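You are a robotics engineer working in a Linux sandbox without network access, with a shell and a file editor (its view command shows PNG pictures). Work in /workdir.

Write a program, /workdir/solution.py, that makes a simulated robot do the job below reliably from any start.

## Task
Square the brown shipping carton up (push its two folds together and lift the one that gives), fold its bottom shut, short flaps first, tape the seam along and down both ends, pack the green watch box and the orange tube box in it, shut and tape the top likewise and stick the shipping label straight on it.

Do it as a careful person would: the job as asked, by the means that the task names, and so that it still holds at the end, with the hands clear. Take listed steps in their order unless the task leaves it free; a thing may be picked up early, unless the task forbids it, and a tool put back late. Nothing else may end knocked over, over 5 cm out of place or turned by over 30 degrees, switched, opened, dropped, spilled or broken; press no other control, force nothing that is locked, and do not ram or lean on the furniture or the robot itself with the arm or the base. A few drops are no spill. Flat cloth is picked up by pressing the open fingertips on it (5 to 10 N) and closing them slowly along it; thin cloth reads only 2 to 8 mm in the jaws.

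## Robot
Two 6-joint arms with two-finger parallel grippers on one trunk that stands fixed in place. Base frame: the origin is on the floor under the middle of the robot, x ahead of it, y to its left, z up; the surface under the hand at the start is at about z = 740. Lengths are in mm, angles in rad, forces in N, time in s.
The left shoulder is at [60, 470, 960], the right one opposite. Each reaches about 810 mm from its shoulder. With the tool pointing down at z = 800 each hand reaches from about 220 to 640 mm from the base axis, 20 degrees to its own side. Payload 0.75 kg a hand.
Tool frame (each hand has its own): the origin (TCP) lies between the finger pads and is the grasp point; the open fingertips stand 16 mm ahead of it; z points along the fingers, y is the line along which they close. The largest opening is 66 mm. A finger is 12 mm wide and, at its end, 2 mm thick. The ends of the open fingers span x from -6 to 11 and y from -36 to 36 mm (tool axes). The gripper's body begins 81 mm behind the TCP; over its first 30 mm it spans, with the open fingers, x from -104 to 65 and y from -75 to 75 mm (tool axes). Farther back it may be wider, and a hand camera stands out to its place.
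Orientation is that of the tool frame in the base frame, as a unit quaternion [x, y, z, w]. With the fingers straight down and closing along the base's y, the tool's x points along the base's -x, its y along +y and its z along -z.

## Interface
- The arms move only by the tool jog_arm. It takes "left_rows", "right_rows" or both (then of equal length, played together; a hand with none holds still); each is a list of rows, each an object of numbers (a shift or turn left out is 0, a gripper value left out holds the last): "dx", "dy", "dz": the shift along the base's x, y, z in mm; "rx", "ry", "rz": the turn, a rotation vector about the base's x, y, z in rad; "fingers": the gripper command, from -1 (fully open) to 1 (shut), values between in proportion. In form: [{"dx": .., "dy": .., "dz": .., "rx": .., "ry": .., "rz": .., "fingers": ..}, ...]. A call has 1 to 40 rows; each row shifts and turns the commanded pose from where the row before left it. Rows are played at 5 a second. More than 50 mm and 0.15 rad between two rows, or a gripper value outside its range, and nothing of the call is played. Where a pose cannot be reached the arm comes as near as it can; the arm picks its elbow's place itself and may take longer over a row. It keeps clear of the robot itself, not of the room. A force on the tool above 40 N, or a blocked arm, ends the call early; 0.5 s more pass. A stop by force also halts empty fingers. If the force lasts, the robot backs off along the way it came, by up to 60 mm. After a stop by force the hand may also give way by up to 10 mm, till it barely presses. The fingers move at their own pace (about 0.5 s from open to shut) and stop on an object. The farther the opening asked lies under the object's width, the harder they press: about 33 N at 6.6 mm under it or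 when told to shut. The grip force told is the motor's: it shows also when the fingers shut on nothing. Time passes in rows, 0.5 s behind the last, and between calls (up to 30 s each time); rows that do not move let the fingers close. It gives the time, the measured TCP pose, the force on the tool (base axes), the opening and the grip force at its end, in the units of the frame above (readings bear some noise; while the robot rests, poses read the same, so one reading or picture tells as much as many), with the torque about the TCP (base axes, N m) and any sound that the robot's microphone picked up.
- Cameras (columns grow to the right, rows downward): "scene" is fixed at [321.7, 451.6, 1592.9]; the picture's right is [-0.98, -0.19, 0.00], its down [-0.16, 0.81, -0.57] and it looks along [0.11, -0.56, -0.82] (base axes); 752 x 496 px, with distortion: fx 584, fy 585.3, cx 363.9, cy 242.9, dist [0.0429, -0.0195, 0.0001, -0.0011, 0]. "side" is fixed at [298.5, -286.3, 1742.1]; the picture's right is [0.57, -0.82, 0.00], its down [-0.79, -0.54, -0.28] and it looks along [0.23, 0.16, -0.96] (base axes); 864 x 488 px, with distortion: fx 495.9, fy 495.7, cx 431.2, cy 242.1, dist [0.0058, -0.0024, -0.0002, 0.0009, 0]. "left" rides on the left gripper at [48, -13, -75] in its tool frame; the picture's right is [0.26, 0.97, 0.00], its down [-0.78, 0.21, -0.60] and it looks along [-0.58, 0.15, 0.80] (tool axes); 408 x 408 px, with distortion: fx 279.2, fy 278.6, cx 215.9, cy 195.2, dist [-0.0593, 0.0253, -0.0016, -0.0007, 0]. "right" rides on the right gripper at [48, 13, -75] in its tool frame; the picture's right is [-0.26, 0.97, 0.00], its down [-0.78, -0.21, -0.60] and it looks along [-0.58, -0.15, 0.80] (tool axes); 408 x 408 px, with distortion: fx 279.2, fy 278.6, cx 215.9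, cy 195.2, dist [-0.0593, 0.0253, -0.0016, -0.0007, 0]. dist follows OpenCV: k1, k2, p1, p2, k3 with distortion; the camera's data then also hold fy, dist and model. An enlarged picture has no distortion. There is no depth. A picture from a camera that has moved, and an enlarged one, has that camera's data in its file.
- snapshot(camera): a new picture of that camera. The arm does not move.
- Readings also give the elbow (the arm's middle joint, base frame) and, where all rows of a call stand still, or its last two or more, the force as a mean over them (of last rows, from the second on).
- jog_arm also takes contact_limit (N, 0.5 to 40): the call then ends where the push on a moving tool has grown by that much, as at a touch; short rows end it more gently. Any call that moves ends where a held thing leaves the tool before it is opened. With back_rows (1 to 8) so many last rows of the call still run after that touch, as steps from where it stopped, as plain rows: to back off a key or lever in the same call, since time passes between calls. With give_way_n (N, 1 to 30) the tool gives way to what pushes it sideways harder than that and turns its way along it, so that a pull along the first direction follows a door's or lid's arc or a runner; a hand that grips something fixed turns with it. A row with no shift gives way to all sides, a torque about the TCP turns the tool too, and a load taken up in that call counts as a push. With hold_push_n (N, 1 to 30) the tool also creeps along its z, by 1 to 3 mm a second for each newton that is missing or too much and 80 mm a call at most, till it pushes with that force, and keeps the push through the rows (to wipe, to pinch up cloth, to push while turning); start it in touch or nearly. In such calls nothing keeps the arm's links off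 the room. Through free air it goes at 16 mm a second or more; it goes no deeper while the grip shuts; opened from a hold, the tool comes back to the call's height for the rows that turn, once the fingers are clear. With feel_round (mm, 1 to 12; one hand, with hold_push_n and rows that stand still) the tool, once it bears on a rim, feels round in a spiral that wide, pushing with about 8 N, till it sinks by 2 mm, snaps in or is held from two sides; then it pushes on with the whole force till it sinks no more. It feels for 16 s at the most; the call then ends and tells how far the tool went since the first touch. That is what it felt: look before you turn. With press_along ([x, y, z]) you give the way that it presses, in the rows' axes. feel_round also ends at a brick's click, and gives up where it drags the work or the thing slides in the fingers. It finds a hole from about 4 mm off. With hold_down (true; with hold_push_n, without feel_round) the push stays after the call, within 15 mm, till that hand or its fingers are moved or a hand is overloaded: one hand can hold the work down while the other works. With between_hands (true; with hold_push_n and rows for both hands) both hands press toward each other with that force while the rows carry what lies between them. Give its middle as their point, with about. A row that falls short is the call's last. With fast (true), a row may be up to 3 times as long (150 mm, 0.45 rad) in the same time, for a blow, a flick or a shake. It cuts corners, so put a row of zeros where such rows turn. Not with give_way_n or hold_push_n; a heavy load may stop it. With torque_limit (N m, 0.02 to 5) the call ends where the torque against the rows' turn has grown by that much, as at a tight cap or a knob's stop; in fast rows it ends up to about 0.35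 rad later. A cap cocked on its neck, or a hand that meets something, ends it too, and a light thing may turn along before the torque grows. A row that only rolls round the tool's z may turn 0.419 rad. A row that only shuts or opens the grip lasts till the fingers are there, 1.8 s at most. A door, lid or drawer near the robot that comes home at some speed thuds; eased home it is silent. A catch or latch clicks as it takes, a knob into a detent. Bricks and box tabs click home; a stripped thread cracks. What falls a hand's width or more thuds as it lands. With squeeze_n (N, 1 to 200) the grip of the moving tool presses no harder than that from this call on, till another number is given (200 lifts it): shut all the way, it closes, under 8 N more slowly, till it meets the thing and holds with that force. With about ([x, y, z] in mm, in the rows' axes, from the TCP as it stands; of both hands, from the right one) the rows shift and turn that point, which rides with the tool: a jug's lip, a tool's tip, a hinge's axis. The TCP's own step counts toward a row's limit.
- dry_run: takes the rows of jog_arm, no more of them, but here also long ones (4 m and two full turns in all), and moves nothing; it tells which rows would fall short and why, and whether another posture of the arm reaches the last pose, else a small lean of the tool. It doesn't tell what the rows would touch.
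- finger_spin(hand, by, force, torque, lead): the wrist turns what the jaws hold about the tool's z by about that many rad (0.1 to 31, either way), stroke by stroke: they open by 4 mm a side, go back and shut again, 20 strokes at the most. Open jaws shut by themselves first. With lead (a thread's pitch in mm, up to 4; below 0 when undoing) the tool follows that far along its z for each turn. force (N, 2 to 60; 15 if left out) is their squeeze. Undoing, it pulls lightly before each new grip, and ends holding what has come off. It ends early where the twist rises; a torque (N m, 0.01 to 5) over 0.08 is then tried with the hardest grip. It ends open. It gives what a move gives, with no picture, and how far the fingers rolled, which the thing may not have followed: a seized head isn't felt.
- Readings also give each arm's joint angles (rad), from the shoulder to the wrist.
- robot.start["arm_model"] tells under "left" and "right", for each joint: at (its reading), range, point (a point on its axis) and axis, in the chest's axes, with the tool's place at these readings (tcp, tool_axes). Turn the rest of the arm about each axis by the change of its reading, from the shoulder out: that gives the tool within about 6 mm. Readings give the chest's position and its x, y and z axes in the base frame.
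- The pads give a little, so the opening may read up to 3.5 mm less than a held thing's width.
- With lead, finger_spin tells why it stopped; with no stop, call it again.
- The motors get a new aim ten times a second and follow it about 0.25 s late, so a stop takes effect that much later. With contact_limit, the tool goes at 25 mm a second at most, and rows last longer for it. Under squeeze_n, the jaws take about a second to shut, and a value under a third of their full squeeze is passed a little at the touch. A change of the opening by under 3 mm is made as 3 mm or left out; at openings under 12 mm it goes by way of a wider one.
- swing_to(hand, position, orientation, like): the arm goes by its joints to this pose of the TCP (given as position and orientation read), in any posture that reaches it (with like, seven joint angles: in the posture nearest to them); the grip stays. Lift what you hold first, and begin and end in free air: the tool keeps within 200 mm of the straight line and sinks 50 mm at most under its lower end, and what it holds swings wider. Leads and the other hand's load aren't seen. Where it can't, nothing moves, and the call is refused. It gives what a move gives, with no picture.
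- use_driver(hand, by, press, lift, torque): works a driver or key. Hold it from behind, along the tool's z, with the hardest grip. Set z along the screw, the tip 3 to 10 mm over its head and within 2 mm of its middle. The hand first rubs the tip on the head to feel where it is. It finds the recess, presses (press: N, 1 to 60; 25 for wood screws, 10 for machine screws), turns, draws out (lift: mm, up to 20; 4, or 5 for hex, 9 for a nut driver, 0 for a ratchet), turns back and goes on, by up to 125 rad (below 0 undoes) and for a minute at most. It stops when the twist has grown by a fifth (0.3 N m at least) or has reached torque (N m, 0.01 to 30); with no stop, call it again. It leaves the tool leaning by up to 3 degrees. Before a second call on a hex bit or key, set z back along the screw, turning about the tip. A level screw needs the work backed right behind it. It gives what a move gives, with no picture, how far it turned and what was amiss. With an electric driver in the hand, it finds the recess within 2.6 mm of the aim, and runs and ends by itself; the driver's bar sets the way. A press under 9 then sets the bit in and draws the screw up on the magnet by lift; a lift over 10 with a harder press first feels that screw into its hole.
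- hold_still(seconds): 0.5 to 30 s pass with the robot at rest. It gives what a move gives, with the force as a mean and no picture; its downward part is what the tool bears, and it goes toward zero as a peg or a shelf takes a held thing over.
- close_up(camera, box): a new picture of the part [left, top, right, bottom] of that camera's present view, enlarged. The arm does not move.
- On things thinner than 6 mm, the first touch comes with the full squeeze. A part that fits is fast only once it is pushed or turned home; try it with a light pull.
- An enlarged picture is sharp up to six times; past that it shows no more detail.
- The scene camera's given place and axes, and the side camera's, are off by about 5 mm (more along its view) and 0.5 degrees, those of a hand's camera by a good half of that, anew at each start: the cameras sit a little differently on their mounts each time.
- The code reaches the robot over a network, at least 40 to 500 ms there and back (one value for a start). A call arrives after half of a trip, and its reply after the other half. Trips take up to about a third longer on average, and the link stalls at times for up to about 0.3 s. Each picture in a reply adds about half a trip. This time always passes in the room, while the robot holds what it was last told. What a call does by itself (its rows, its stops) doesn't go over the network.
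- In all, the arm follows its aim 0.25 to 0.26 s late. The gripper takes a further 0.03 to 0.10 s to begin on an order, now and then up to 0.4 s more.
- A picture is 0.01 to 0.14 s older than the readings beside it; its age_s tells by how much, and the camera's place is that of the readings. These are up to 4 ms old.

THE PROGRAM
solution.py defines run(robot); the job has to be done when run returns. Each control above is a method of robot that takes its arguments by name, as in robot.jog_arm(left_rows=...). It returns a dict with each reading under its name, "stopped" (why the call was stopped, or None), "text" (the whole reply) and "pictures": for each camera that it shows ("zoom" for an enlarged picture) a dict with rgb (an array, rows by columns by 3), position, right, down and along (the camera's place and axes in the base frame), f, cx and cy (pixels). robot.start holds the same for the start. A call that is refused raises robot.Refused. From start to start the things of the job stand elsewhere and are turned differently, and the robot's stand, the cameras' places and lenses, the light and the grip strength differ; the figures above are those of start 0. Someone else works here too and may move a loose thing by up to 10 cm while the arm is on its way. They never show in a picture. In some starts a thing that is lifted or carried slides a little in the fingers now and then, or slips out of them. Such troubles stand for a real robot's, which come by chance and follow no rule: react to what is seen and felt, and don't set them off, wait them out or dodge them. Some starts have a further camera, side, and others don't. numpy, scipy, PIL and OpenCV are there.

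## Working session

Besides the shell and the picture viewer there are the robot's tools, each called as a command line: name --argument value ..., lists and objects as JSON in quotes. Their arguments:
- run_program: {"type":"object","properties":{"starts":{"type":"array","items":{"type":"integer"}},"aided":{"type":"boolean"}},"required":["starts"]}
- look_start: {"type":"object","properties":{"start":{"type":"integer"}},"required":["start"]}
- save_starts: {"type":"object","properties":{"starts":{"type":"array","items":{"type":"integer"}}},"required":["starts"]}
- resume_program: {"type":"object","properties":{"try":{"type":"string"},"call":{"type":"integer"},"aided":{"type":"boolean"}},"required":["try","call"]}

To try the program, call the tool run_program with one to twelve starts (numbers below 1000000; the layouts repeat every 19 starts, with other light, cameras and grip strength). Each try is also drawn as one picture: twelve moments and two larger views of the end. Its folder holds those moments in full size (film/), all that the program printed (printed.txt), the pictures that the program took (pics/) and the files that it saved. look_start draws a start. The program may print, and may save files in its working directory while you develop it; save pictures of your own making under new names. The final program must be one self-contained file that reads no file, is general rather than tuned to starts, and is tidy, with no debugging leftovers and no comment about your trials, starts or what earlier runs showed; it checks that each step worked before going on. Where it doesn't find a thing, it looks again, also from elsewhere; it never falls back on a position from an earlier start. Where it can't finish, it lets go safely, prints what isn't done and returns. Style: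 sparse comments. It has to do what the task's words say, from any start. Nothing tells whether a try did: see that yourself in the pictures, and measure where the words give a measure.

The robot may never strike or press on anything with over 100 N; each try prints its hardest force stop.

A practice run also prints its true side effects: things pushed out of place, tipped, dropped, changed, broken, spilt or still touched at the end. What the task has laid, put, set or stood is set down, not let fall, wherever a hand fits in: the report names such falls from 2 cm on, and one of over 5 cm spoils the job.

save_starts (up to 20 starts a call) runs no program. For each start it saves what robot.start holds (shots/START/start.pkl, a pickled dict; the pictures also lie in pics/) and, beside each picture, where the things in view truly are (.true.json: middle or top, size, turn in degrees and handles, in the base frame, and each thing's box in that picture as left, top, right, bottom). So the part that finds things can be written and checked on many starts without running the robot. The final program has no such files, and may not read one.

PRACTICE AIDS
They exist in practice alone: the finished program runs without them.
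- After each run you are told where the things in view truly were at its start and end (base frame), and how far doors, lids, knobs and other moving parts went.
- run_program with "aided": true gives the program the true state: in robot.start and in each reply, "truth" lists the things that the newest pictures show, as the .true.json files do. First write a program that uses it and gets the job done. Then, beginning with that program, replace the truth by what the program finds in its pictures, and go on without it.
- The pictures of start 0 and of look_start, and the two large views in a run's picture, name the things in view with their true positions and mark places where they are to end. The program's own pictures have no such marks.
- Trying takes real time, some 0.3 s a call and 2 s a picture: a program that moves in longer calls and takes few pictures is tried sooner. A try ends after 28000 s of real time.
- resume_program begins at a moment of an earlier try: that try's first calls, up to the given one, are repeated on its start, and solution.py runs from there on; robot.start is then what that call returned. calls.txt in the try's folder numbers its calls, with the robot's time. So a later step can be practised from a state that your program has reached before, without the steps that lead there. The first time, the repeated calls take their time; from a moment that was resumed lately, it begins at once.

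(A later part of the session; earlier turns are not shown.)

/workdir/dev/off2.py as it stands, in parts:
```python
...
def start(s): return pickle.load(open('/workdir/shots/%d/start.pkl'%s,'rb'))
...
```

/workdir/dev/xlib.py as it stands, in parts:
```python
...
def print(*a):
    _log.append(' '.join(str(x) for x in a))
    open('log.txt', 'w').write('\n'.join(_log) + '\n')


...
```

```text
truly, parts that move: brown shipping carton left bottom flap turns from 90 (shut) to 0 (open) degrees: 0 at the start, 0 to 166.3 on the way, 89.7 at the end; brown shipping carton front bottom flap turns from 90 (shut) to 0 (open) degrees: 0 at the start, -5.3 to 90.5 on the way, 90 at the end; brown shipping carton back bottom flap turns from 90 (shut) to 0 (open) degrees: 0 at the start, -81.1 to 90.6 on the way, 90 at the end; brown shipping carton left wall turns from 90 (shut) to 0 (open) degrees: 2 at the start, 2 to 135 on the way, 89 at the end; brown shipping carton right bottom flap turns from 90 (shut) to 0 (open) degrees: -0 at the start, -0 to 167.8 on the way, 89.7 at the end; brown shipping carton back wall turns from 90 (shut) to 0 (open) degrees: 178 at the start, 45 to 178 on the way, 91 at the end; brown shipping carton right wall turns from 90 (shut) to 0 (open) degrees: 2 at the start, 2 to 135 on the way, 89 at the end; brown shipping carton left top flap turns from 90 (shut) to 0 (open) degrees: 0 at the start, 0 to 168.8 on the way, 91.4 at the end

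start 52: the program ran to its end; ended at 435 s after 262 calls; force stops 1, the hardest at 52 N; side effects: none; picture: runs/061_start52/film.png
truly, at the start (base frame, mm): brown shipping carton middle [433.0, -174.0, 742.0], turned -57.0 degrees; green watch box middle [378.0, 88.0, 770.0], turned -172.0 degrees; brown shipping carton inside top [394.0, -200.0, 818.0], turned -57.0 degrees; orange tube box middle [463.0, 112.0, 768.0], turned -89.0 degrees; shipping label middle [626.0, 95.0, 815.0], turned -91.0 degrees; brown shipping carton back bottom flap middle [440.0, -349.0, 751.0], turned to 0.0 degrees (shut 90.0, open 0.0); brown shipping carton front bottom flap middle [357.0, -224.0, 742.0], turned to 0.0 degrees (shut 90.0, open 0.0); brown shipping carton back wall middle [516.0, -299.0, 751.0], turned to 178.0 degrees (shut 90.0, open 0.0); brown shipping carton left bottom flap middle [344.0, -197.0, 748.0], turned to 0.0 degrees (shut 90.0, open 0.0); brown shipping carton left wall middle [417.0, -149.0, 748.0], turned to 2.0 degrees (shut 90.0, open 0.0); brown shipping carton back top flap middle [592.0, -249.0, 751.0], turned to 0.0 degrees (shut 90.0, open 0.0); brown shipping carton front top flap middle [510.0, -124.0, 742.0], turned to 0.0 degrees (shut 90.0, open 0.0); brown shipping carton left top flap middle [490.0, -101.0, 748.0], turned to 0.0 degrees (shut 90.0, open 0.0); order board middle [408.0, 125.0, 744.0], turned -88.0 degrees; red tape gun middle [505.0, -546.0, 769.0], turned 9.0 degrees
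truly, at the end (base frame, mm): brown shipping carton middle [517.0, -128.0, 742.0], turned -68.0 degrees; green watch box middle [378.0, 88.0, 770.0], turned -172.0 degrees; brown shipping carton inside top [473.0, -145.0, 818.0], turned -68.0 degrees; orange tube box middle [463.0, 112.0, 768.0], turned -89.0 degrees; shipping label middle [626.0, 95.0, 815.0], turned -91.0 degrees; order board middle [408.0, 125.0, 744.0], turned -88.0 degrees
truly, parts that move: brown shipping carton back bottom flap turns from 90 (shut) to 0 (open) degrees: 0 at the start, -67.7 to 0 on the way, -35.8 at the end; brown shipping carton front bottom flap turns from 90 (shut) to 0 (open) degrees: 0 at the start, -0.4 to 0.3 on the way, 0 at the end; brown shipping carton back wall turns from 90 (shut) to 0 (open) degrees: 178 at the start, 178 to 178 on the way, 178 at the end; brown shipping carton left bottom flap turns from 90 (shut) to 0 (open) degrees: 0 at the start, 0 to 0.6 on the way, 0.3 at the end; brown shipping carton left wall turns from 90 (shut) to 0 (open) degrees: 2 at the start, 2 to 2 on the way, 2 at the end; brown shipping carton back top flap turns from 90 (shut) to 0 (open) degrees: 0 at the start, 0 to 0.4 on the way, 0.4 at the end; brown shipping carton front top flap turns from 90 (shut) to 0 (open) degrees: 0 at the start, 0 to 0.3 on the way, 0.3 at the end; brown shipping carton left top flap turns from 90 (shut) to 0 (open) degrees: 0 at the start, 0 to 0 on the way, 0 at the end

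start 55: the program ran to its end; ended at 634 s after 403 calls; force stops 0; side effects: post carton right is still touched; picture: runs/061_start55/film.png
truly, at the start (base frame, mm): brown shipping carton middle [445.0, -144.0, 742.0], turned -72.0 degrees; green watch box middle [343.0, 135.0, 770.0], turned -46.0 degrees; brown shipping carton inside top [401.0, -158.0, 818.0], turned -72.0 degrees; orange tube box middle [496.0, 104.0, 768.0], turned -124.0 degrees; shipping label middle [601.0, 123.0, 815.0], turned -88.0 degrees; brown shipping carton back bottom flap middle [405.0, -315.0, 751.0], turned to 0.0 degrees (shut 90.0, open 0.0); brown shipping carton front bottom flap middle [359.0, -172.0, 742.0], turned to 0.0 degrees (shut 90.0, open 0.0); brown shipping carton left bottom flap middle [353.0, -142.0, 748.0], turned to 0.0 degrees (shut 90.0, open 0.0); brown shipping carton back wall middle [492.0, -286.0, 751.0], turned to 178.0 degrees (shut 90.0, open 0.0); brown shipping carton right bottom flap middle [419.0, -342.0, 744.0], turned to -0.0 degrees (shut 90.0, open 0.0); brown shipping carton left wall middle [436.0, -115.0, 748.0], turned to 2.0 degrees (shut 90.0, open 0.0); order board middle [420.0, 170.0, 744.0], turned -90.0 degrees; brown shipping carton right wall middle [502.0, -315.0, 744.0], turned to 2.0 degrees (shut 90.0, open 0.0); brown shipping carton left top flap middle [519.0, -88.0, 748.0], turned to 0.0 degrees (shut 90.0, open 0.0); brown shipping carton back top flap middle [579.0, -258.0, 751.0], turned to 0.0 degrees (shut 90.0, open 0.0); brown shipping carton front top flap middle [532.0, -115.0, 742.0], turned to 0.0 degrees (shut 90.0, open 0.0)
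truly, at the end (base frame, mm): brown shipping carton middle [281.0, 271.0, 898.0], turned 146.0 degrees; green watch box middle [343.0, 135.0, 770.0], turned -46.0 degrees; brown shipping carton inside top [270.0, 231.0, 818.0], turned 146.0 degrees; orange tube box middle [496.0, 104.0, 768.0], turned -124.0 degrees; shipping label middle [601.0, 123.0, 815.0], turned -88.0 degrees; brown shipping carton front top flap middle [330.0, 347.0, 907.0], turned to 1.4 degrees (shut 90.0, open 0.0); brown shipping carton front bottom flap middle [259.0, 227.0, 855.0], turned to 90.1 degrees (shut 90.0, open 0.0); brown shipping carton left top flap middle [431.0, 284.0, 851.0], turned to 0.0 degrees (shut 90.0, open 0.0); brown shipping carton left wall middle [383.0, 211.0, 841.0], turned to 90.0 degrees (shut 90.0, open 0.0); brown shipping carton left bottom flap middle [325.0, 192.0, 830.0], turned to 89.9 degrees (shut 90.0, open 0.0); brown shipping carton back top flap middle [361.0, 346.0, 758.0], turned to 1.2 degrees (shut 90.0, open 0.0); brown shipping carton back bottom flap middle [275.0, 226.0, 780.0], turned to 90.2 degrees (shut 90.0, open 0.0); brown shipping carton back wall middle [312.0, 270.0, 748.0], turned to 90.0 degrees (shut 90.0, open 0.0); order board middle [420.0, 170.0, 744.0], turned -90.0 degrees
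truly, parts that move: brown shipping carton back bottom flap turns from 90 (shut) to 0 (open) degrees: 0 at the start, -74.1 to 90.6 on the way, 90.2 at the end; brown shipping carton front bottom flap turns from 90 (shut) to 0 (open) degrees: 0 at the start, -4.7 to 90.3 on the way, 90.1 at the end; brown shipping carton left bottom flap turns from 90 (shut) to 0 (open) degrees: 0 at the start, 0 to 169.2 on the way, 89.9 at the end; brown shipping carton back wall turns from 90 (shut) to 0 (open) degrees: 178 at the start, 45 to 178 on the way, 90 at the end; brown shipping carton right bottom flap turns from 90 (shut) to 0 (open) degrees: -0 at the start, -0.1 to 166.1 on the way, 89.9 at the end; brown shipping carton left wall turns from 90 (shut) to 0 (open) degrees: 2 at the start, 2 to 135 on the way, 90 at the end; brown shipping carton right wall turns from 90 (shut) to 0 (open) degrees: 2 at the start, 2 to 135 on the way, 90 at the end; brown shipping carton left top flap turns from 90 (shut) to 0 (open) degrees: 0 at the start, 0 to 0 on the way, 0 at the end

start 40: the program ran to its end; ended at 1170 s after 715 calls; force stops 0; side effects: none; picture: runs/061_start40/film.png
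truly, at the start (base frame, mm): green watch box middle [367.0, 266.0, 770.0], turned 20.0 degrees; brown shipping carton inside top [405.0, -151.0, 818.0], turned -93.0 degrees; orange tube box middle [503.0, 209.0, 768.0], turned -124.0 degrees; shipping label middle [614.0, 163.0, 815.0], turned -96.0 degrees; brown shipping carton left bottom flap middle [366.0, -118.0, 748.0], turned to 0.0 degrees (shut 90.0, open 0.0); brown shipping carton front bottom flap middle [361.0, -148.0, 742.0], turned to 0.0 degrees (shut 90.0, open 0.0); order board middle [409.0, 217.0, 744.0], turned -99.0 degrees; brown shipping carton left wall middle [454.0, -124.0, 748.0], turned to 2.0 degrees (shut 90.0, open 0.0); brown shipping carton back bottom flap middle [352.0, -298.0, 751.0], turned to 0.0 degrees (shut 90.0, open 0.0); brown shipping carton left top flap middle [541.0, -129.0, 748.0], turned to 0.0 degrees (shut 90.0, open 0.0); brown shipping carton back wall middle [443.0, -303.0, 751.0], turned to 178.0 degrees (shut 90.0, open 0.0); brown shipping carton right bottom flap middle [354.0, -328.0, 744.0], turned to -0.0 degrees (shut 90.0, open 0.0); brown shipping carton front top flap middle [543.0, -159.0, 742.0], turned to 0.0 degrees (shut 90.0, open 0.0); brown shipping carton right wall middle [441.0, -333.0, 744.0], turned to 2.0 degrees (shut 90.0, open 0.0); label feeder middle [640.0, 161.0, 777.0], turned -96.0 degrees; brown shipping carton back top flap middle [534.0, -309.0, 751.0], turned to 0.0 degrees (shut 90.0, open 0.0)
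truly, at the end (base frame, mm): brown shipping carton middle [394.0, -23.0, 795.0], turned 0.0 degrees; green watch box middle [397.0, -117.0, 764.0], turned 91.0 degrees; brown shipping carton inside top [394.0, -99.0, 748.0], turned 0.0 degrees; orange tube box middle [399.0, -111.0, 804.0], turned 90.0 degrees; shipping label middle [396.0, -60.0, 850.0], turned -90.0 degrees; brown shipping carton back top flap middle [396.0, -138.0, 848.0], turned to 90.2 degrees (shut 90.0, open 0.0); brown shipping carton back wall middle [396.0, -176.0, 795.0], turned to 91.0 degrees (shut 90.0, open 0.0); brown shipping carton left top flap middle [326.0, -99.0, 844.0], turned to 89.9 degrees (shut 90.0, open 0.0); order board middle [409.0, 217.0, 744.0], turned -99.0 degrees; red tape gun middle [487.0, -484.0, 769.0], turned 2.0 degrees; brown shipping carton right top flap middle [464.0, -100.0, 844.0], turned to 89.9 degrees (shut 90.0, open 0.0); brown shipping carton left wall middle [288.0, -100.0, 795.0], turned to 89.0 degrees (shut 90.0, open 0.0); brown shipping carton front top flap middle [394.0, -61.0, 848.0], turned to 90.2 degrees (shut 90.0, open 0.0); brown shipping carton back bottom flap middle [396.0, -138.0, 742.0], turned to 90.0 degrees (shut 90.0, open 0.0); brown shipping carton left bottom flap middle [326.0, -99.0, 745.0], turned to 89.7 degrees (shut 90.0, open 0.0); brown shipping carton right wall middle [502.0, -100.0, 795.0], turned to 89.0 degrees (shut 90.0, open 0.0)
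truly, parts that move: brown shipping carton left bottom flap turns from 90 (shut) to 0 (open) degrees: 0 at the start, 0 to 168.9 on the way, 89.7 at the end; brown shipping carton front bottom flap turns from 90 (shut) to 0 (open) degrees: 0 at the start, -5 to 90.4 on the way, 90 at the end; brown shipping carton left wall turns from 90 (shut) to 0 (open) degrees: 2 at the start, 2 to 135 on the way, 89 at the end; brown shipping carton back bottom flap turns from 90 (shut) to 0 (open) degrees: 0 at the start, -94 to 90.5 on the way, 90 at the end; brown shipping carton left top flap turns from 90 (shut) to 0 (open) degrees: 0 at the start, 0 to 164.5 on the way, 89.9 at the end; brown shipping carton back wall turns from 90 (shut) to 0 (open) degrees: 178 at the start, 45 to 178 on the way, 91 at the end; brown shipping carton right bottom flap turns from 90 (shut) to 0 (open) degrees: -0 at the start, -0.1 to 166.5 on the way, 89.7 at the end; brown shipping carton front top flap turns from 90 (shut) to 0 (open) degrees: 0 at the start, -65.2 to 90.3 on the way, 90.2 at the end

start 44: the program ran to its end; ended at 523 s after 307 calls; force stops 0; side effects: post carton back bottom is still touched; post carton front bottom is still touched; picture: runs/061_start44/film.png
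truly, at the start (base frame, mm): brown shipping carton middle [486.0, -38.0, 742.0], turned -92.0 degrees; green watch box middle [337.0, 223.0, 770.0], turned -167.0 degrees; brown shipping carton inside top [439.0, -36.0, 818.0], turned -92.0 degrees; orange tube box middle [499.0, 169.0, 768.0], turned 73.0 degrees; shipping label middle [604.0, 190.0, 815.0], turned -90.0 degrees; order board middle [420.0, 220.0, 744.0], turned -90.0 degrees; brown shipping carton left bottom flap middle [399.0, -4.0, 748.0], turned to 0.0 degrees (shut 90.0, open 0.0); brown shipping carton back bottom flap middle [389.0, -184.0, 751.0], turned to 0.0 degrees (shut 90.0, open 0.0); brown shipping carton front bottom flap middle [394.0, -34.0, 742.0], turned to 0.0 degrees (shut 90.0, open 0.0); brown shipping carton right bottom flap middle [392.0, -214.0, 744.0], turned to -0.0 degrees (shut 90.0, open 0.0); brown shipping carton left wall middle [487.0, -8.0, 748.0], turned to 2.0 degrees (shut 90.0, open 0.0); brown shipping carton back wall middle [480.0, -187.0, 751.0], turned to 178.0 degrees (shut 90.0, open 0.0); brown shipping carton right wall middle [479.0, -218.0, 744.0], turned to 2.0 degrees (shut 90.0, open 0.0); label feeder middle [630.0, 190.0, 777.0], turned -90.0 degrees; brown shipping carton left top flap middle [574.0, -11.0, 748.0], turned to 0.0 degrees (shut 90.0, open 0.0); brown shipping carton front top flap middle [577.0, -41.0, 742.0], turned to 0.0 degrees (shut 90.0, open 0.0)
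truly, at the end (base frame, mm): brown shipping carton middle [395.0, -33.0, 869.0], turned -174.0 degrees; green watch box middle [337.0, 223.0, 770.0], turned -167.0 degrees; brown shipping carton inside top [402.0, -109.0, 916.0], turned -174.0 degrees; orange tube box middle [499.0, 169.0, 768.0], turned 73.0 degrees; shipping label middle [604.0, 190.0, 815.0], turned -90.0 degrees; brown shipping carton back bottom flap middle [400.0, -148.0, 923.0], turned to 88.8 degrees (shut 90.0, open 0.0); brown shipping carton front bottom flap middle [398.0, -71.0, 925.0], turned to 85.9 degrees (shut 90.0, open 0.0); brown shipping carton right bottom flap middle [331.0, -118.0, 918.0], turned to 89.7 degrees (shut 90.0, open 0.0); brown shipping carton left bottom flap middle [467.0, -101.0, 918.0], turned to 90.4 degrees (shut 90.0, open 0.0); brown shipping carton back wall middle [403.0, -186.0, 869.0], turned to 92.5 degrees (shut 90.0, open 0.0); brown shipping carton right wall middle [293.0, -120.0, 869.0], turned to 87.5 degrees (shut 90.0, open 0.0); brown shipping carton left wall middle [505.0, -99.0, 869.0], turned to 87.5 degrees (shut 90.0, open 0.0); red tape gun middle [628.0, -429.0, 769.0], turned 22.0 degrees; brown shipping carton back top flap middle [403.0, -185.0, 778.0], turned to 1.6 degrees (shut 90.0, open 0.0); brown shipping carton front top flap middle [395.0, -33.0, 778.0], turned to 0.7 degrees (shut 90.0, open 0.0); brown shipping carton left top flap middle [505.0, -99.0, 782.0], turned to 0.0 degrees (shut 90.0, open 0.0)
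truly, parts that move: brown shipping carton left bottom flap turns from 90 (shut) to 0 (open) degrees: 0 at the start, 0 to 167 on the way, 90.4 at the end; brown shipping carton back bottom flap turns from 90 (shut) to 0 (open) degrees: 0 at the start, -89 to 90.4 on the way, 88.8 at the end; brown shipping carton front bottom flap turns from 90 (shut) to 0 (open) degrees: 0 at the start, -5.5 to 88.5 on the way, 85.9 at the end; brown shipping carton right bottom flap turns from 90 (shut) to 0 (open) degrees: -0 at the start, -0.1 to 167.6 on the way, 89.7 at the end; brown shipping carton left wall turns from 90 (shut) to 0 (open) degrees: 2 at the start, 2 to 135 on the way, 87.5 at the end; brown shipping carton back wall turns from 90 (shut) to 0 (open) degrees: 178 at the start, 45 to 178 on the way, 92.5 at the end; brown shipping carton right wall turns from 90 (shut) to 0 (open) degrees: 2 at the start, 2 to 135 on the way, 87.5 at the end; brown shipping carton left top flap turns from 90 (shut) to 0 (open) degrees: 0 at the start, 0 to 0 on the way, 0 at the end

start 49: the program ran to its end; ended at 1306 s after 829 calls; force stops 0; side effects: none; picture: runs/061_start49/film.png
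truly, at the start (base frame, mm): brown shipping carton middle [392.0, -130.0, 742.0], turned -81.0 degrees; green watch box middle [315.0, 183.0, 770.0], turned 113.0 degrees; brown shipping carton inside top [346.0, -137.0, 818.0], turned -81.0 degrees; orange tube box middle [426.0, 151.0, 768.0], turned -100.0 degrees; shipping label middle [511.0, 82.0, 815.0], turned -87.0 degrees; brown shipping carton left bottom flap middle [301.0, -114.0, 748.0], turned to 0.0 degrees (shut 90.0, open 0.0); brown shipping carton left wall middle [388.0, -100.0, 748.0], turned to 2.0 degrees (shut 90.0, open 0.0); brown shipping carton front bottom flap middle [302.0, -144.0, 742.0], turned to 0.0 degrees (shut 90.0, open 0.0); brown shipping carton left top flap middle [474.0, -86.0, 748.0], turned to 0.0 degrees (shut 90.0, open 0.0); brown shipping carton back bottom flap middle [325.0, -292.0, 751.0], turned to 0.0 degrees (shut 90.0, open 0.0); brown shipping carton front top flap middle [482.0, -116.0, 742.0], turned to 0.0 degrees (shut 90.0, open 0.0); brown shipping carton back wall middle [415.0, -278.0, 751.0], turned to 178.0 degrees (shut 90.0, open 0.0); order board middle [346.0, 137.0, 744.0], turned -103.0 degrees; brown shipping carton right bottom flap middle [334.0, -321.0, 744.0], turned to -0.0 degrees (shut 90.0, open 0.0); brown shipping carton right wall middle [420.0, -308.0, 744.0], turned to 2.0 degrees (shut 90.0, open 0.0); brown shipping carton back top flap middle [506.0, -264.0, 751.0], turned to 0.0 degrees (shut 90.0, open 0.0)
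truly, at the end (base frame, mm): brown shipping carton middle [362.0, -45.0, 795.0], turned 5.0 degrees; green watch box middle [372.0, -141.0, 764.0], turned -85.0 degrees; brown shipping carton inside top [368.0, -121.0, 748.0], turned 5.0 degrees; orange tube box middle [372.0, -131.0, 804.0], turned -85.0 degrees; shipping label middle [363.0, -85.0, 850.0], turned -85.0 degrees; brown shipping carton back top flap middle [371.0, -160.0, 848.0], turned to 90.2 degrees (shut 90.0, open 0.0); brown shipping carton left top flap middle [299.0, -127.0, 844.0], turned to 90.0 degrees (shut 90.0, open 0.0); brown shipping carton back wall middle [374.0, -198.0, 795.0], turned to 89.7 degrees (shut 90.0, open 0.0); brown shipping carton front top flap middle [365.0, -83.0, 848.0], turned to 90.3 degrees (shut 90.0, open 0.0); brown shipping carton left wall middle [261.0, -130.0, 795.0], turned to 90.3 degrees (shut 90.0, open 0.0); brown shipping carton right top flap middle [436.0, -115.0, 843.0], turned to 91.3 degrees (shut 90.0, open 0.0); order board middle [346.0, 137.0, 744.0], turned -103.0 degrees; brown shipping carton left bottom flap middle [299.0, -127.0, 745.0], turned to 89.7 degrees (shut 90.0, open 0.0); brown shipping carton back bottom flap middle [371.0, -160.0, 742.0], turned to 90.0 degrees (shut 90.0, open 0.0); brown shipping carton right wall middle [474.0, -113.0, 795.0], turned to 90.3 degrees (shut 90.0, open 0.0); green shorts middle [614.0, 314.0, 773.0], its own corners (two of the hem, then the upper outer ends) [[604.0, 268.0, 741.0], [734.0, 277.0, 741.0], [733.0, 382.0, 746.0], [584.0, 407.0, 742.0]], the middle of its top edge [690.0, 334.0, 741.0], 18% lying open
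truly, parts that move: brown shipping carton left bottom flap turns from 90 (shut) to 0 (open) degrees: 0 at the start, 0 to 162.9 on the way, 89.7 at the end; brown shipping carton left wall turns from 90 (shut) to 0 (open) degrees: 2 at the start, 2 to 135 on the way, 90.3 at the end; brown shipping carton front bottom flap turns from 90 (shut) to 0 (open) degrees: 0 at the start, -5 to 90.3 on the way, 90 at the end; brown shipping carton left top flap turns from 90 (shut) to 0 (open) degrees: 0 at the start, 0 to 165 on the way, 90 at the end; brown shipping carton back bottom flap turns from 90 (shut) to 0 (open) degrees: 0 at the start, -95.6 to 90.4 on the way, 90 at the end; brown shipping carton front top flap turns from 90 (shut) to 0 (open) degrees: 0 at the start, -68.5 to 90.3 on the way, 90.3 at the end; brown shipping carton back wall turns from 90 (shut) to 0 (open) degrees: 178 at the start, 45 to 178 on the way, 89.7 at the end; brown shipping carton right bottom flap turns from 90 (shut) to 0 (open) degrees: -0 at the start, -0 to 162.2 on the way, 89.7 at the end

start 54: the program ran to its end; ended at 1173 s after 698 calls; force stops 0; side effects: none; picture: runs/061_start54/film.png
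truly, at the start (base frame, mm): brown shipping carton middle [376.0, -72.0, 742.0], turned -76.0 degrees; green watch box middle [322.0, 195.0, 770.0], turned 47.0 degrees; brown shipping carton inside top [330.0, -84.0, 818.0], turned -76.0 degrees; orange tube box middle [447.0, 209.0, 768.0], turned 47.0 degrees; shipping label middle [577.0, 234.0, 815.0], turned -104.0 degrees; order board middle [361.0, 232.0, 744.0], turned -90.0 degrees; label feeder middle [602.0, 228.0, 777.0], turned -104.0 degrees; brown shipping carton left wall middle [369.0, -43.0, 748.0], turned to 2.0 degrees (shut 90.0, open 0.0); brown shipping carton left bottom flap middle [284.0, -65.0, 748.0], turned to 0.0 degrees (shut 90.0, open 0.0); brown shipping carton front bottom flap middle [288.0, -95.0, 742.0], turned to 0.0 degrees (shut 90.0, open 0.0); brown shipping carton left top flap middle [453.0, -21.0, 748.0], turned to 0.0 degrees (shut 90.0, open 0.0); brown shipping carton front top flap middle [465.0, -50.0, 742.0], turned to 0.0 degrees (shut 90.0, open 0.0); brown shipping carton back wall middle [414.0, -218.0, 751.0], turned to 178.0 degrees (shut 90.0, open 0.0); brown shipping carton back bottom flap middle [325.0, -240.0, 751.0], turned to 0.0 degrees (shut 90.0, open 0.0); brown shipping carton right wall middle [421.0, -247.0, 744.0], turned to 2.0 degrees (shut 90.0, open 0.0); brown shipping carton right bottom flap middle [336.0, -269.0, 744.0], turned to -0.0 degrees (shut 90.0, open 0.0)
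truly, at the end (base frame, mm): brown shipping carton middle [367.0, -20.0, 795.0], turned 0.0 degrees; green watch box middle [369.0, -115.0, 764.0], turned 90.0 degrees; brown shipping carton inside top [366.0, -97.0, 748.0], turned 0.0 degrees; orange tube box middle [369.0, -104.0, 804.0], turned -90.0 degrees; shipping label middle [364.0, -58.0, 850.0], turned -89.0 degrees; order board middle [361.0, 232.0, 744.0], turned -90.0 degrees
truly, parts that move: brown shipping carton left wall turns from 90 (shut) to 0 (open) degrees: 2 at the start, 2 to 135 on the way, 89.2 at the end; brown shipping carton left bottom flap turns from 90 (shut) to 0 (open) degrees: 0 at the start, 0 to 166.3 on the way, 89.7 at the end; brown shipping carton front bottom flap turns from 90 (shut) to 0 (open) degrees: 0 at the start, -4.5 to 90.1 on the way, 90 at the end; brown shipping carton left top flap turns from 90 (shut) to 0 (open) degrees: 0 at the start, 0 to 167.3 on the way, 89.9 at the end; brown shipping carton front top flap turns from 90 (shut) to 0 (open) degrees: 0 at the start, -70.5 to 90.3 on the way, 90.1 at the end; brown shipping carton back wall turns from 90 (shut) to 0 (open) degrees: 178 at the start, 45 to 178 on the way, 90.8 at the end; brown shipping carton back bottom flap turns from 90 (shut) to 0 (open) degrees: 0 at the start, -90.9 to 90.4 on the way, 90 at the end; brown shipping carton right wall turns from 90 (shut) to 0 (open) degrees: 2 at the start, 2 to 135 on the way, 89.2 at the end
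```

```bash
cd /workdir; dev/lg "" "^== end|TROUBLE|GAVE|VISION|TAPE|askew|force on" | cut -c1-140
```

```text
#### 061_start39
  TAPE (np.True_,)
  TAPE (np.True_,)
  planned ('askew', 0.5426632176965893)
== end t=1334 calls 715 cpu 71
#### 061_start40
  TAPE (np.True_,)
  TAPE (np.True_,)
  planned ('askew', 0.0)
== end t=1170 calls 715 cpu 69
#### 061_start41
TROUBLE the flat carton could not be brought within reach
TROUBLE the flap did not come up
TROUBLE the flap did not come up
  TAPE (np.True_,)
  TAPE (np.True_,)
  planned ('askew', 0.27133160884829466)
== end t=1525 calls 999 cpu 88
#### 061_start43
  TAPE (np.True_,)
TROUBLE something slipped out of the right hand
  TAPE not begun
  TAPE (np.True_,)
  planned ('askew', 0.27133160884829466)
== end t=1568 calls 844 cpu 80
#### 061_start44
TROUBLE something slipped out of the right hand
TROUBLE something slipped out of the right hand
GAVE UP the right hand cannot reach [ 536. -469.  925.]
#### 061_start46
  TAPE (np.True_,)
  TAPE (np.True_,)
  planned ('askew', 0.5426632176965893)
== end t=1272 calls 817 cpu 95
#### 061_start48
TROUBLE the left hand was held up (None)
GAVE UP the left hand was held up (stopped in row 23 (left hand): the arm was blocked; the commanded pose is now the measured one)
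#### 061_start49
  TAPE (np.True_,)
  TAPE (False,)
  TAPE (np.True_,)
  planned ('askew', -0.008564922049464137)
== end t=1306 calls 829 cpu 72
#### 061_start50
  TAPE (np.True_,)
  TAPE (False,)
  TAPE (False,)
TROUBLE the right wrist cannot swing over (it found no way there; nothing moved)
TROUBLE the right wrist cannot swing over (it found no way there; nothing moved)
TROUBLE the right wrist cannot swing over (it found no way there; nothing moved)
TROUBLE the right wrist cannot swing over (it found no way there; nothing moved)
GAVE UP the right wrist cannot swing over (it found no way there; nothing moved)
#### 061_start52
TROUBLE the right hand has no room
TROUBLE the right hand has no room
TROUBLE the right hand has no room
  NOTE stopped in row 3 (right hand): the force on the tool passed its limit at 52 N (the readings are from after the stop); the commanded p
TROUBLE the right hand has no room
GAVE UP the right hand has no room
#### 061_start54
  TAPE (np.True_,)
  TAPE (np.True_,)
  planned ('askew', 1.0853264353931786)
== end t=1172 calls 698 cpu 66
#### 061_start55
TROUBLE the carton is not to be seen standing
GAVE UP the carton is not to be seen standing
```

```bash
cd /workdir && cat runs/061_start48/log.txt | cut -c1-220; cat runs/061_start48/calls.txt | cut -c1-200 | head -24; echo; head -20 runs/058_start48/log.txt | cut -c1-200
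```

```text
== 0 find the things t=0 calls 0 cpu 0
  match flat    [ 391 -173]  275 views 2 clear 0.47 shown 2.0 like 0.89 err [ 1 -2] 0
  match leaflet [795 -76]    2 views 2 clear 0.47 shown 2.0 like 0.51 
TROUBLE the left hand was held up (None)
trouble    t=30 L [438 -52 893] [ 13 -17   6] R [ 259 -301 1122] [ 0  0 -1] op 66.0 66.0 lw=2 rw=2 [array([384., -96., 742.]), -85.0, 0]
  NOTE stopped in row 23 (left hand): the arm was blocked; the commanded pose is now the measured one
GAVE UP the left hand was held up (stopped in row 23 (left hand): the arm was blocked; the commanded pose is now the measured one)
trouble    t=39 L [ 522  287 1132] [-1  0  4] R [ 259 -301 1123] [2 1 1] op 66.0 66.0 lw=2 rw=2 [array([384., -96., 742.]), -85.0, 0]
1 2.2 s jog_arm
2 6.2 s jog_arm
3 6.3 s snapshot
4 6.5 s snapshot
5 7.3 s close_up
6 7.5 s close_up
7 11.9 s jog_arm
8 16.1 s jog_arm
9 16.1 s snapshot
10 19.4 s jog_arm
11 19.6 s snapshot
12 22.7 s jog_arm
13 22.8 s snapshot
14 28.1 s jog_arm
15 28.9 s jog_arm
16 29.7 s jog_arm
17 30.9 s jog_arm
18 33.3 s jog_arm
19 39.0 s jog_arm

== 0 find the things t=0 calls 0 cpu 1
  match flat    [ 391 -173]  275 views 2 clear 0.47 shown 2.0 like 0.89 err [ 1 -2] 0
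  match leaflet [795 -76]    2 views 2 clear 0.47 shown 2.0 like 0.51 
  match flat    [ 391 -173]  -85 views 2 clear 0.49 shown 1.6 like 0.98 err [ 0 -2] 0
  calib ['s', 's', 'l', 'l', 'l', 'l', 'l', 'l', 'r', 'r', 'r', 'r', 'r', 'r'] [0.3, 0.3, 0.3, 0.4, 0.6, 0.4, 0.4, 0.3, 0.8, 0.5, 0.5, 0.6, 1.1, 0.5]
  gauge [4.57 0.94] 0.07
  match gun     [ 438 -416]    3 views 3 clear 0.58 shown 2.6 like 0.67 err [-1  0] 0
  match label   [562 196]   13 views 2 clear 0.67 shown 2.0 like 0.91 err [-1  1] 0
  match green   [333 307]  258 views 2 clear 0.63 shown 1.4 like 0.97 err [0 0] 0
  match orange  [434 218]   -3 views 2 clear 0.53 shown 2.0 like 0.28 err [0 2] -1
  match board   [377 270]    9 views 2 clear 0.58 shown 1.3 like 0.72 err [-1  1] -0
  match leaflet [798 -79]    1 views 7 clear 0.51 shown 2.8 like 0.40 err [ 2 -1] -0
  edge 241.0
== 1 square the carton t=89 calls 45 cpu 10
  match flat    [ 395 -169]  -85 views 3 clear 0.66 shown 2.4 like 0.99 err [0 0] 0
  flap 2 true -0.0
  planned (np.float64(7.662641453276223), array([ 440.  , -155.  ,   -1.47]))
  choose right rub room 12.0 (0, 90) [ 0.77  0.51  1.61 -0.11  1.05  0.58]
  match flat    [ 395 -169]  -85 views 2 clear 0.67 shown 1.2 like 1.00 err [0 0] 0
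  match flat    [ 434 -146]  -84 views 3 clear 0.65 shown 2.6 like 0.99 err [-1  1] 0
```

View /workdir/runs/061_start48/film.png

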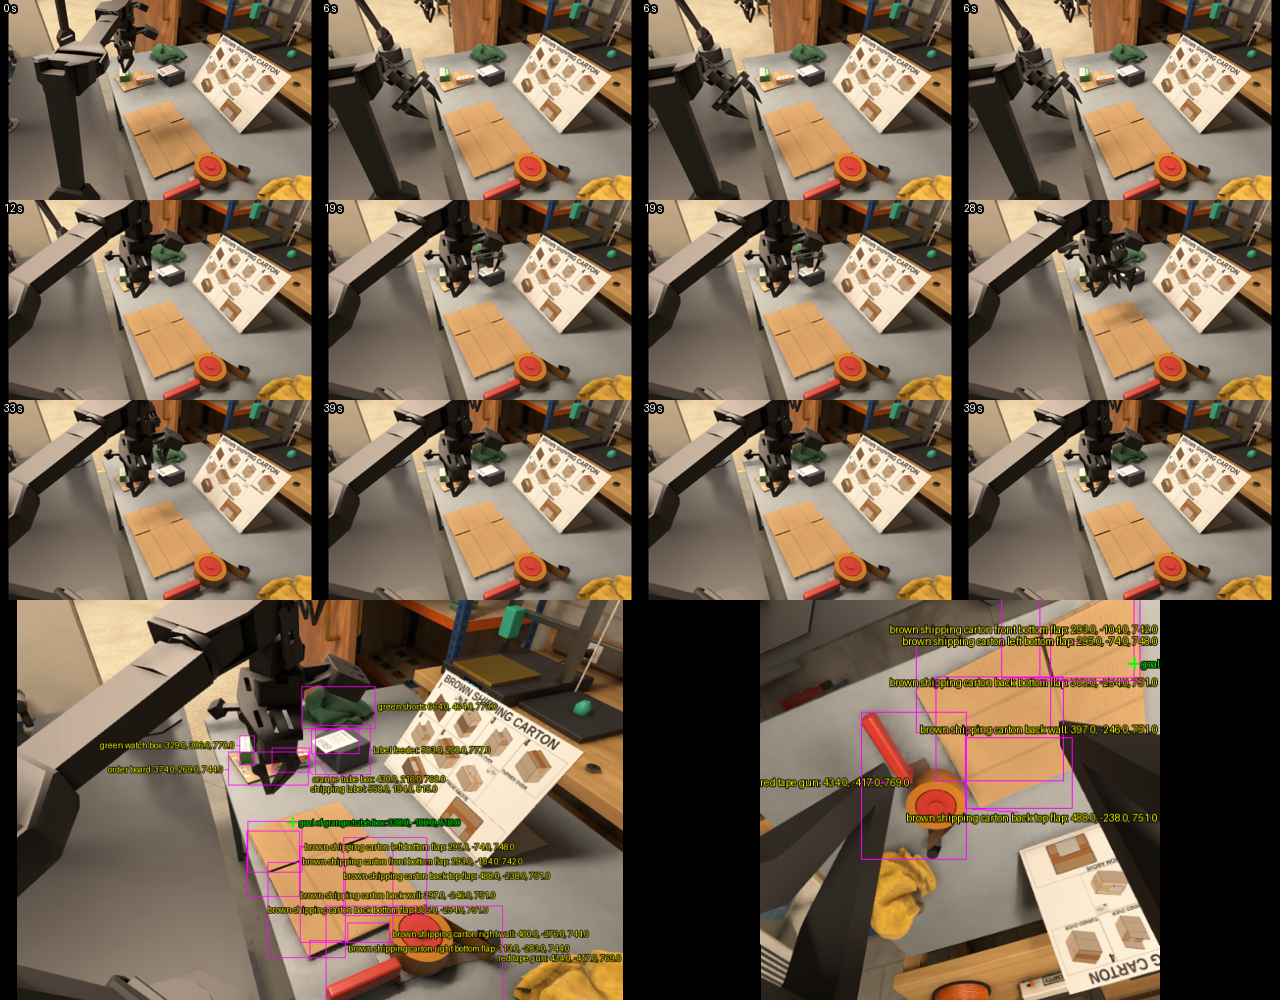

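```bash
cd /workdir && cat > solution.py <<'E'
def run(robot):
    print({k: v for k, v in robot.start.items() if k.startswith('left_') or k == 'text'})
E
sed -n 1,200p src/30_flat.py | grep -n "def view_postures" -A45
```

```text
98:def view_postures(arm, target, distance, rng, lean=0.85, count=150):
99-    """Postures in which the hand's camera looks down at target."""
100-    found = []
101-    for _ in range(30 * count):
102-        along = rot_z(rng.uniform(-math.pi, math.pi)) @ rot_y(lean * rng.uniform() ** 0.7) @ -Z
103-        C = frame(along, rng.normal(size=3))
104-        R = C @ arm.mount[1].T
105-        q, room = arm.solve(target - rng.uniform(0.87, 1.13) * distance * (along - 0.12 * C[:, 1]) - R @ arm.mount[0], R, vec(0.8, 0.3, 1.2, 0, 1.2, 0))
106-        if room > 0.02 and q[4] > 0.4 and abs(q[3]) < 1.5:
107-            found.append(q)
108-            if len(found) == count:
109-                break
110-    return found
111-
112-
113-def telling_views(arm, postures, count):
114-    """Those postures that together tell most about the arm's errors."""
115-    views, chosen, known = [], [], np.eye(17)
116-    for q in postures:
117-        p0, R0 = arm.camera(q)
118-        moves = [arm.camera(q, arm.err + 0.01 * d) for d in np.diag(ERR_SPREAD)]
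119-        J = np.array([np.r_[p1 - p0, 300 * unrot(R1 @ R0.T)] for p1, R1 in moves]).T / 0.01
120-        views.append((q, J.T @ J))
121-    while views and len(chosen) < count:
122-        q, gain = views.pop(int(np.argmax([np.linalg.slogdet(known + g)[1] for _, g in views])))
123-        chosen.append(q)
124-        known = known + gain
125-    return chosen
126-
127-
128-def adjust(rig, pose, sights, pull=0.0):
129-    """Fits the arms' and cameras' errors and the carton's pose to all edge points; gives the misfit of each picture."""
130-    names = list(rig.fixed)
131-    spread = np.r_[ERR_SPREAD, ERR_SPREAD, np.tile([4, 4, 4, rad(0.4), rad(0.4), rad(0.4)], len(names)), 100, 100, 1]
132-    if pull:
133-        spread[-3:] = pull, pull, pull / 100
134-
135-    def misfits(x):
136-        x, out = x * spread, []
137-        for name, cam, (E, q, n) in sights:
138-            if name in HANDS:
139-                k = 17 * HANDS.index(name)
140-                cam = cam.at(*rig.arms[name].camera(cam.q, x[k:k + 17]))
141-            else:
142-                k = 34 + 6 * names.index(name)
143-                cam = rig.corrected(name, cam, x[k:k + 6])
```

resume_program --try "061_start48" --call 12

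```text
start 48: the program ran to its end; ended at 23 s after 0 calls; force stops 0; side effects: none; picture: runs/062_start48/film.png
truly, at the start (base frame, mm): brown shipping carton middle [384.0, -96.0, 742.0], turned -85.0 degrees; green watch box middle [329.0, 306.0, 770.0], turned -102.0 degrees; brown shipping carton inside top [338.0, -100.0, 818.0], turned -85.0 degrees; orange tube box middle [430.0, 216.0, 768.0], turned -2.0 degrees; shipping label middle [558.0, 194.0, 815.0], turned -77.0 degrees; brown shipping carton left bottom flap middle [295.0, -74.0, 748.0], turned to 0.0 degrees (shut 90.0, open 0.0); brown shipping carton front bottom flap middle [293.0, -104.0, 742.0], turned to 0.0 degrees (shut 90.0, open 0.0); brown shipping carton left wall middle [382.0, -66.0, 748.0], turned to 2.0 degrees (shut 90.0, open 0.0); order board middle [374.0, 269.0, 744.0], turned -81.0 degrees; brown shipping carton back bottom flap middle [306.0, -254.0, 751.0], turned to 0.0 degrees (shut 90.0, open 0.0); brown shipping carton left top flap middle [469.0, -59.0, 748.0], turned to 0.0 degrees (shut 90.0, open 0.0); brown shipping carton back wall middle [397.0, -246.0, 751.0], turned to 178.0 degrees (shut 90.0, open 0.0); brown shipping carton front top flap middle [475.0, -89.0, 742.0], turned to 0.0 degrees (shut 90.0, open 0.0); brown shipping carton right bottom flap middle [313.0, -283.0, 744.0], turned to -0.0 degrees (shut 90.0, open 0.0); brown shipping carton right wall middle [400.0, -276.0, 744.0], turned to 2.0 degrees (shut 90.0, open 0.0); label feeder middle [583.0, 200.0, 777.0], turned -77.0 degrees
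truly, at the end (base frame, mm): brown shipping carton middle [384.0, -96.0, 742.0], turned -85.0 degrees; green watch box middle [329.0, 306.0, 770.0], turned -102.0 degrees; brown shipping carton inside top [338.0, -100.0, 818.0], turned -85.0 degrees; orange tube box middle [430.0, 216.0, 768.0], turned -2.0 degrees; shipping label middle [558.0, 194.0, 815.0], turned -77.0 degrees; brown shipping carton left top flap middle [469.0, -59.0, 748.0], turned to 0.0 degrees (shut 90.0, open 0.0); brown shipping carton left wall middle [382.0, -66.0, 748.0], turned to 2.0 degrees (shut 90.0, open 0.0); brown shipping carton front top flap middle [475.0, -89.0, 742.0], turned to 0.0 degrees (shut 90.0, open 0.0); brown shipping carton left bottom flap middle [295.0, -74.0, 748.0], turned to 0.0 degrees (shut 90.0, open 0.0); label feeder middle [583.0, 200.0, 777.0], turned -77.0 degrees; brown shipping carton front bottom flap middle [293.0, -104.0, 742.0], turned to 0.0 degrees (shut 90.0, open 0.0); order board middle [374.0, 269.0, 744.0], turned -81.0 degrees; brown shipping carton back top flap middle [488.0, -238.0, 751.0], turned to 0.0 degrees (shut 90.0, open 0.0); brown shipping carton back wall middle [397.0, -246.0, 751.0], turned to 178.0 degrees (shut 90.0, open 0.0); brown shipping carton right wall middle [400.0, -276.0, 744.0], turned to 2.0 degrees (shut 90.0, open 0.0); brown shipping carton back bottom flap middle [306.0, -254.0, 751.0], turned to 0.0 degrees (shut 90.0, open 0.0)
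truly, parts that move: brown shipping carton left bottom flap turns from 90 (shut) to 0 (open) degrees: 0 at the start, 0 to 0 on the way, 0 at the end; brown shipping carton front bottom flap turns from 90 (shut) to 0 (open) degrees: 0 at the start, 0 to 0 on the way, 0 at the end; brown shipping carton left wall turns from 90 (shut) to 0 (open) degrees: 2 at the start, 2 to 2 on the way, 2 at the end; brown shipping carton back bottom flap turns from 90 (shut) to 0 (open) degrees: 0 at the start, 0 to 0 on the way, 0 at the end; brown shipping carton left top flap turns from 90 (shut) to 0 (open) degrees: 0 at the start, 0 to 0 on the way, 0 at the end; brown shipping carton back wall turns from 90 (shut) to 0 (open) degrees: 178 at the start, 178 to 178 on the way, 178 at the end; brown shipping carton front top flap turns from 90 (shut) to 0 (open) degrees: 0 at the start, 0 to 0 on the way, 0 at the end; brown shipping carton right bottom flap turns from 90 (shut) to 0 (open) degrees: -0 at the start, -0 to -0 on the way, -0 at the end
{'text': "time_s: 22.7\nleft_position: [439.1, 31.2, 924.3]\nleft_orientation: [0.278, 0.835, -0.411, -0.236]\nleft_force: [-2.9, 1.4, 1.3]\nleft_torque: [-0.07, 0.0, 0.02]\nleft_opening: 66.0\nleft_grip_force: 0.0\nleft_joint angles: [0.578, 1.218, 0.0, 0.264, 0.991, 1.841, 0.127]\nleft_elbow: [313.0, 305.0, 1008.0]\nright_position: [259.0, -301.1, 1121.7]\nright_orientation: [-0.001, 1.0, 0.002, 0.002]\nright_force: [1.4, 0.4, -0.3]\nright_torque: [-0.02, -0.06, 0.0]\nright_opening: 66.0\nright_grip_force: 0.0\nright_joint angles: [0.703, -0.309, 0.0, 1.688, 0.0, 1.759, 0.702]\nright_elbow: [34.0, -492.1, 1263.9]\nleft joints allow a turn about the tool's z of: [3.142, -2.967]\nchest position: [0.1, -0.0, 959.9]\nchest axes: [[1.0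, 0.0, 0.0], [0.0, 1.0, 0.0], [0.0, 0.0, 1.0]]", 'left_position': [439.1, 31.2, 924.3], 'left_orientation': [0.278, 0.835, -0.411, -0.236], 'left_force': [-2.9, 1.4, 1.3], 'left_torque': [-0.07, 0.0, 0.02], 'left_opening': 66.0, 'left_grip_force': 0.0, 'left_joint angles': [0.578, 1.218, 0.0, 0.264, 0.991, 1.841, 0.127], 'left_elbow': [313.0, 305.0, 1008.0]}
```

resume_program --try "061_start48" --call 16

```text
start 48: the program ran to its end; ended at 30 s after 0 calls; force stops 0; side effects: none; picture: runs/063_start48/film.png
truly, at the start (base frame, mm): brown shipping carton middle [384.0, -96.0, 742.0], turned -85.0 degrees; green watch box middle [329.0, 306.0, 770.0], turned -102.0 degrees; brown shipping carton inside top [338.0, -100.0, 818.0], turned -85.0 degrees; orange tube box middle [430.0, 216.0, 768.0], turned -2.0 degrees; shipping label middle [558.0, 194.0, 815.0], turned -77.0 degrees; brown shipping carton left bottom flap middle [295.0, -74.0, 748.0], turned to 0.0 degrees (shut 90.0, open 0.0); brown shipping carton front bottom flap middle [293.0, -104.0, 742.0], turned to 0.0 degrees (shut 90.0, open 0.0); brown shipping carton left wall middle [382.0, -66.0, 748.0], turned to 2.0 degrees (shut 90.0, open 0.0); order board middle [374.0, 269.0, 744.0], turned -81.0 degrees; brown shipping carton back bottom flap middle [306.0, -254.0, 751.0], turned to 0.0 degrees (shut 90.0, open 0.0); brown shipping carton left top flap middle [469.0, -59.0, 748.0], turned to 0.0 degrees (shut 90.0, open 0.0); brown shipping carton back wall middle [397.0, -246.0, 751.0], turned to 178.0 degrees (shut 90.0, open 0.0); brown shipping carton front top flap middle [475.0, -89.0, 742.0], turned to 0.0 degrees (shut 90.0, open 0.0); brown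 shipping carton right bottom flap middle [313.0, -283.0, 744.0], turned to -0.0 degrees (shut 90.0, open 0.0); brown shipping carton right wall middle [400.0, -276.0, 744.0], turned to 2.0 degrees (shut 90.0, open 0.0); label feeder middle [583.0, 200.0, 777.0], turned -77.0 degrees
truly, at the end (base frame, mm): brown shipping carton middle [384.0, -96.0, 742.0], turned -85.0 degrees; green watch box middle [329.0, 306.0, 770.0], turned -102.0 degrees; brown shipping carton inside top [338.0, -100.0, 818.0], turned -85.0 degrees; orange tube box middle [430.0, 216.0, 768.0], turned -2.0 degrees; shipping label middle [558.0, 194.0, 815.0], turned -77.0 degrees; brown shipping carton left top flap middle [469.0, -59.0, 748.0], turned to 0.0 degrees (shut 90.0, open 0.0); brown shipping carton left wall middle [382.0, -66.0, 748.0], turned to 2.0 degrees (shut 90.0, open 0.0); brown shipping carton front top flap middle [475.0, -89.0, 742.0], turned to 0.0 degrees (shut 90.0, open 0.0); brown shipping carton left bottom flap middle [295.0, -74.0, 748.0], turned to 0.0 degrees (shut 90.0, open 0.0); brown shipping carton front bottom flap middle [293.0, -104.0, 742.0], turned to 0.0 degrees (shut 90.0, open 0.0); brown shipping carton back top flap middle [488.0, -238.0, 751.0], turned to 0.0 degrees (shut 90.0, open 0.0); brown shipping carton back wall middle [397.0, -246.0, 751.0], turned to 178.0 degrees (shut 90.0, open 0.0); brown shipping carton right wall middle [400.0, -276.0, 744.0], turned to 2.0 degrees (shut 90.0, open 0.0); brown shipping carton back bottom flap middle [306.0, -254.0, 751.0], turned to 0.0 degrees (shut 90.0, open 0.0); brown shipping carton right bottom flap middle [313.0, -283.0, 744.0], turned to -0.0 degrees (shut 90.0, open 0.0); label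 feeder middle [583.0, 200.0, 777.0], turned -77.0 degrees
truly, parts that move: brown shipping carton left bottom flap turns from 90 (shut) to 0 (open) degrees: 0 at the start, 0 to 0 on the way, 0 at the end; brown shipping carton front bottom flap turns from 90 (shut) to 0 (open) degrees: 0 at the start, 0 to 0 on the way, 0 at the end; brown shipping carton left wall turns from 90 (shut) to 0 (open) degrees: 2 at the start, 2 to 2 on the way, 2 at the end; brown shipping carton back bottom flap turns from 90 (shut) to 0 (open) degrees: 0 at the start, 0 to 0 on the way, 0 at the end; brown shipping carton left top flap turns from 90 (shut) to 0 (open) degrees: 0 at the start, 0 to 0 on the way, 0 at the end; brown shipping carton back wall turns from 90 (shut) to 0 (open) degrees: 178 at the start, 178 to 178 on the way, 178 at the end; brown shipping carton front top flap turns from 90 (shut) to 0 (open) degrees: 0 at the start, 0 to 0 on the way, 0 at the end; brown shipping carton right bottom flap turns from 90 (shut) to 0 (open) degrees: -0 at the start, -0 to -0 on the way, -0 at the end
{'text': "time_s: 29.7\nleft_position: [438.0, -51.6, 892.3]\nleft_orientation: [0.976, 0.174, 0.044, 0.125]\nleft_force: [12.6, -17.5, 5.7]\nleft_mean force: [12.86, -17.23, 4.61]\nleft_torque: [0.07, 0.1, -0.02]\nleft_opening: 66.0\nleft_grip_force: 0.0\nleft_joint angles: [0.934, 1.206, 0.0, 0.115, 0.031, 1.557, -1.85]\nleft_elbow: [239.0, 228.1, 1011.1]\nright_position: [258.8, -301.4, 1122.2]\nright_orientation: [0.0, 1.0, 0.003, 0.003]\nright_force: [-0.2, 0.7, -0.3]\nright_mean force: [0.54, 0.6, -0.46]\nright_torque: [0.0, -0.03, -0.01]\nright_opening: 66.0\nright_grip_force: 0.0\nright_joint angles: [0.703, -0.311, 0.0, 1.686, 0.0, 1.759, 0.702]\nright_elbow: [33.0,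 -493.0, 1263.9]\nleft joints allow a turn about the tool's z of: [1.047, -4.887]\nchest position: [0.1, -0.0, 959.9]\nchest axes: [[1.0, 0.0, 0.0], [0.0, 1.0, 0.0], [0.0, 0.0, 1.0]]", 'left_position': [438.0, -51.6, 892.3], 'left_orientation': [0.976, 0.174, 0.044, 0.125], 'left_force': [12.6, -17.5, 5.7], 'left_mean force': [12.86, -17.23, 4.61], 'left_torque': [0.07, 0.1, -0.02], 'left_opening': 66.0, 'left_grip_force': 0.0, 'left_joint angles': [0.934, 1.206, 0.0, 0.115, 0.031, 1.557, -1.85], 'left_elbow': [239.0, 228.1, 1011.1]}
```

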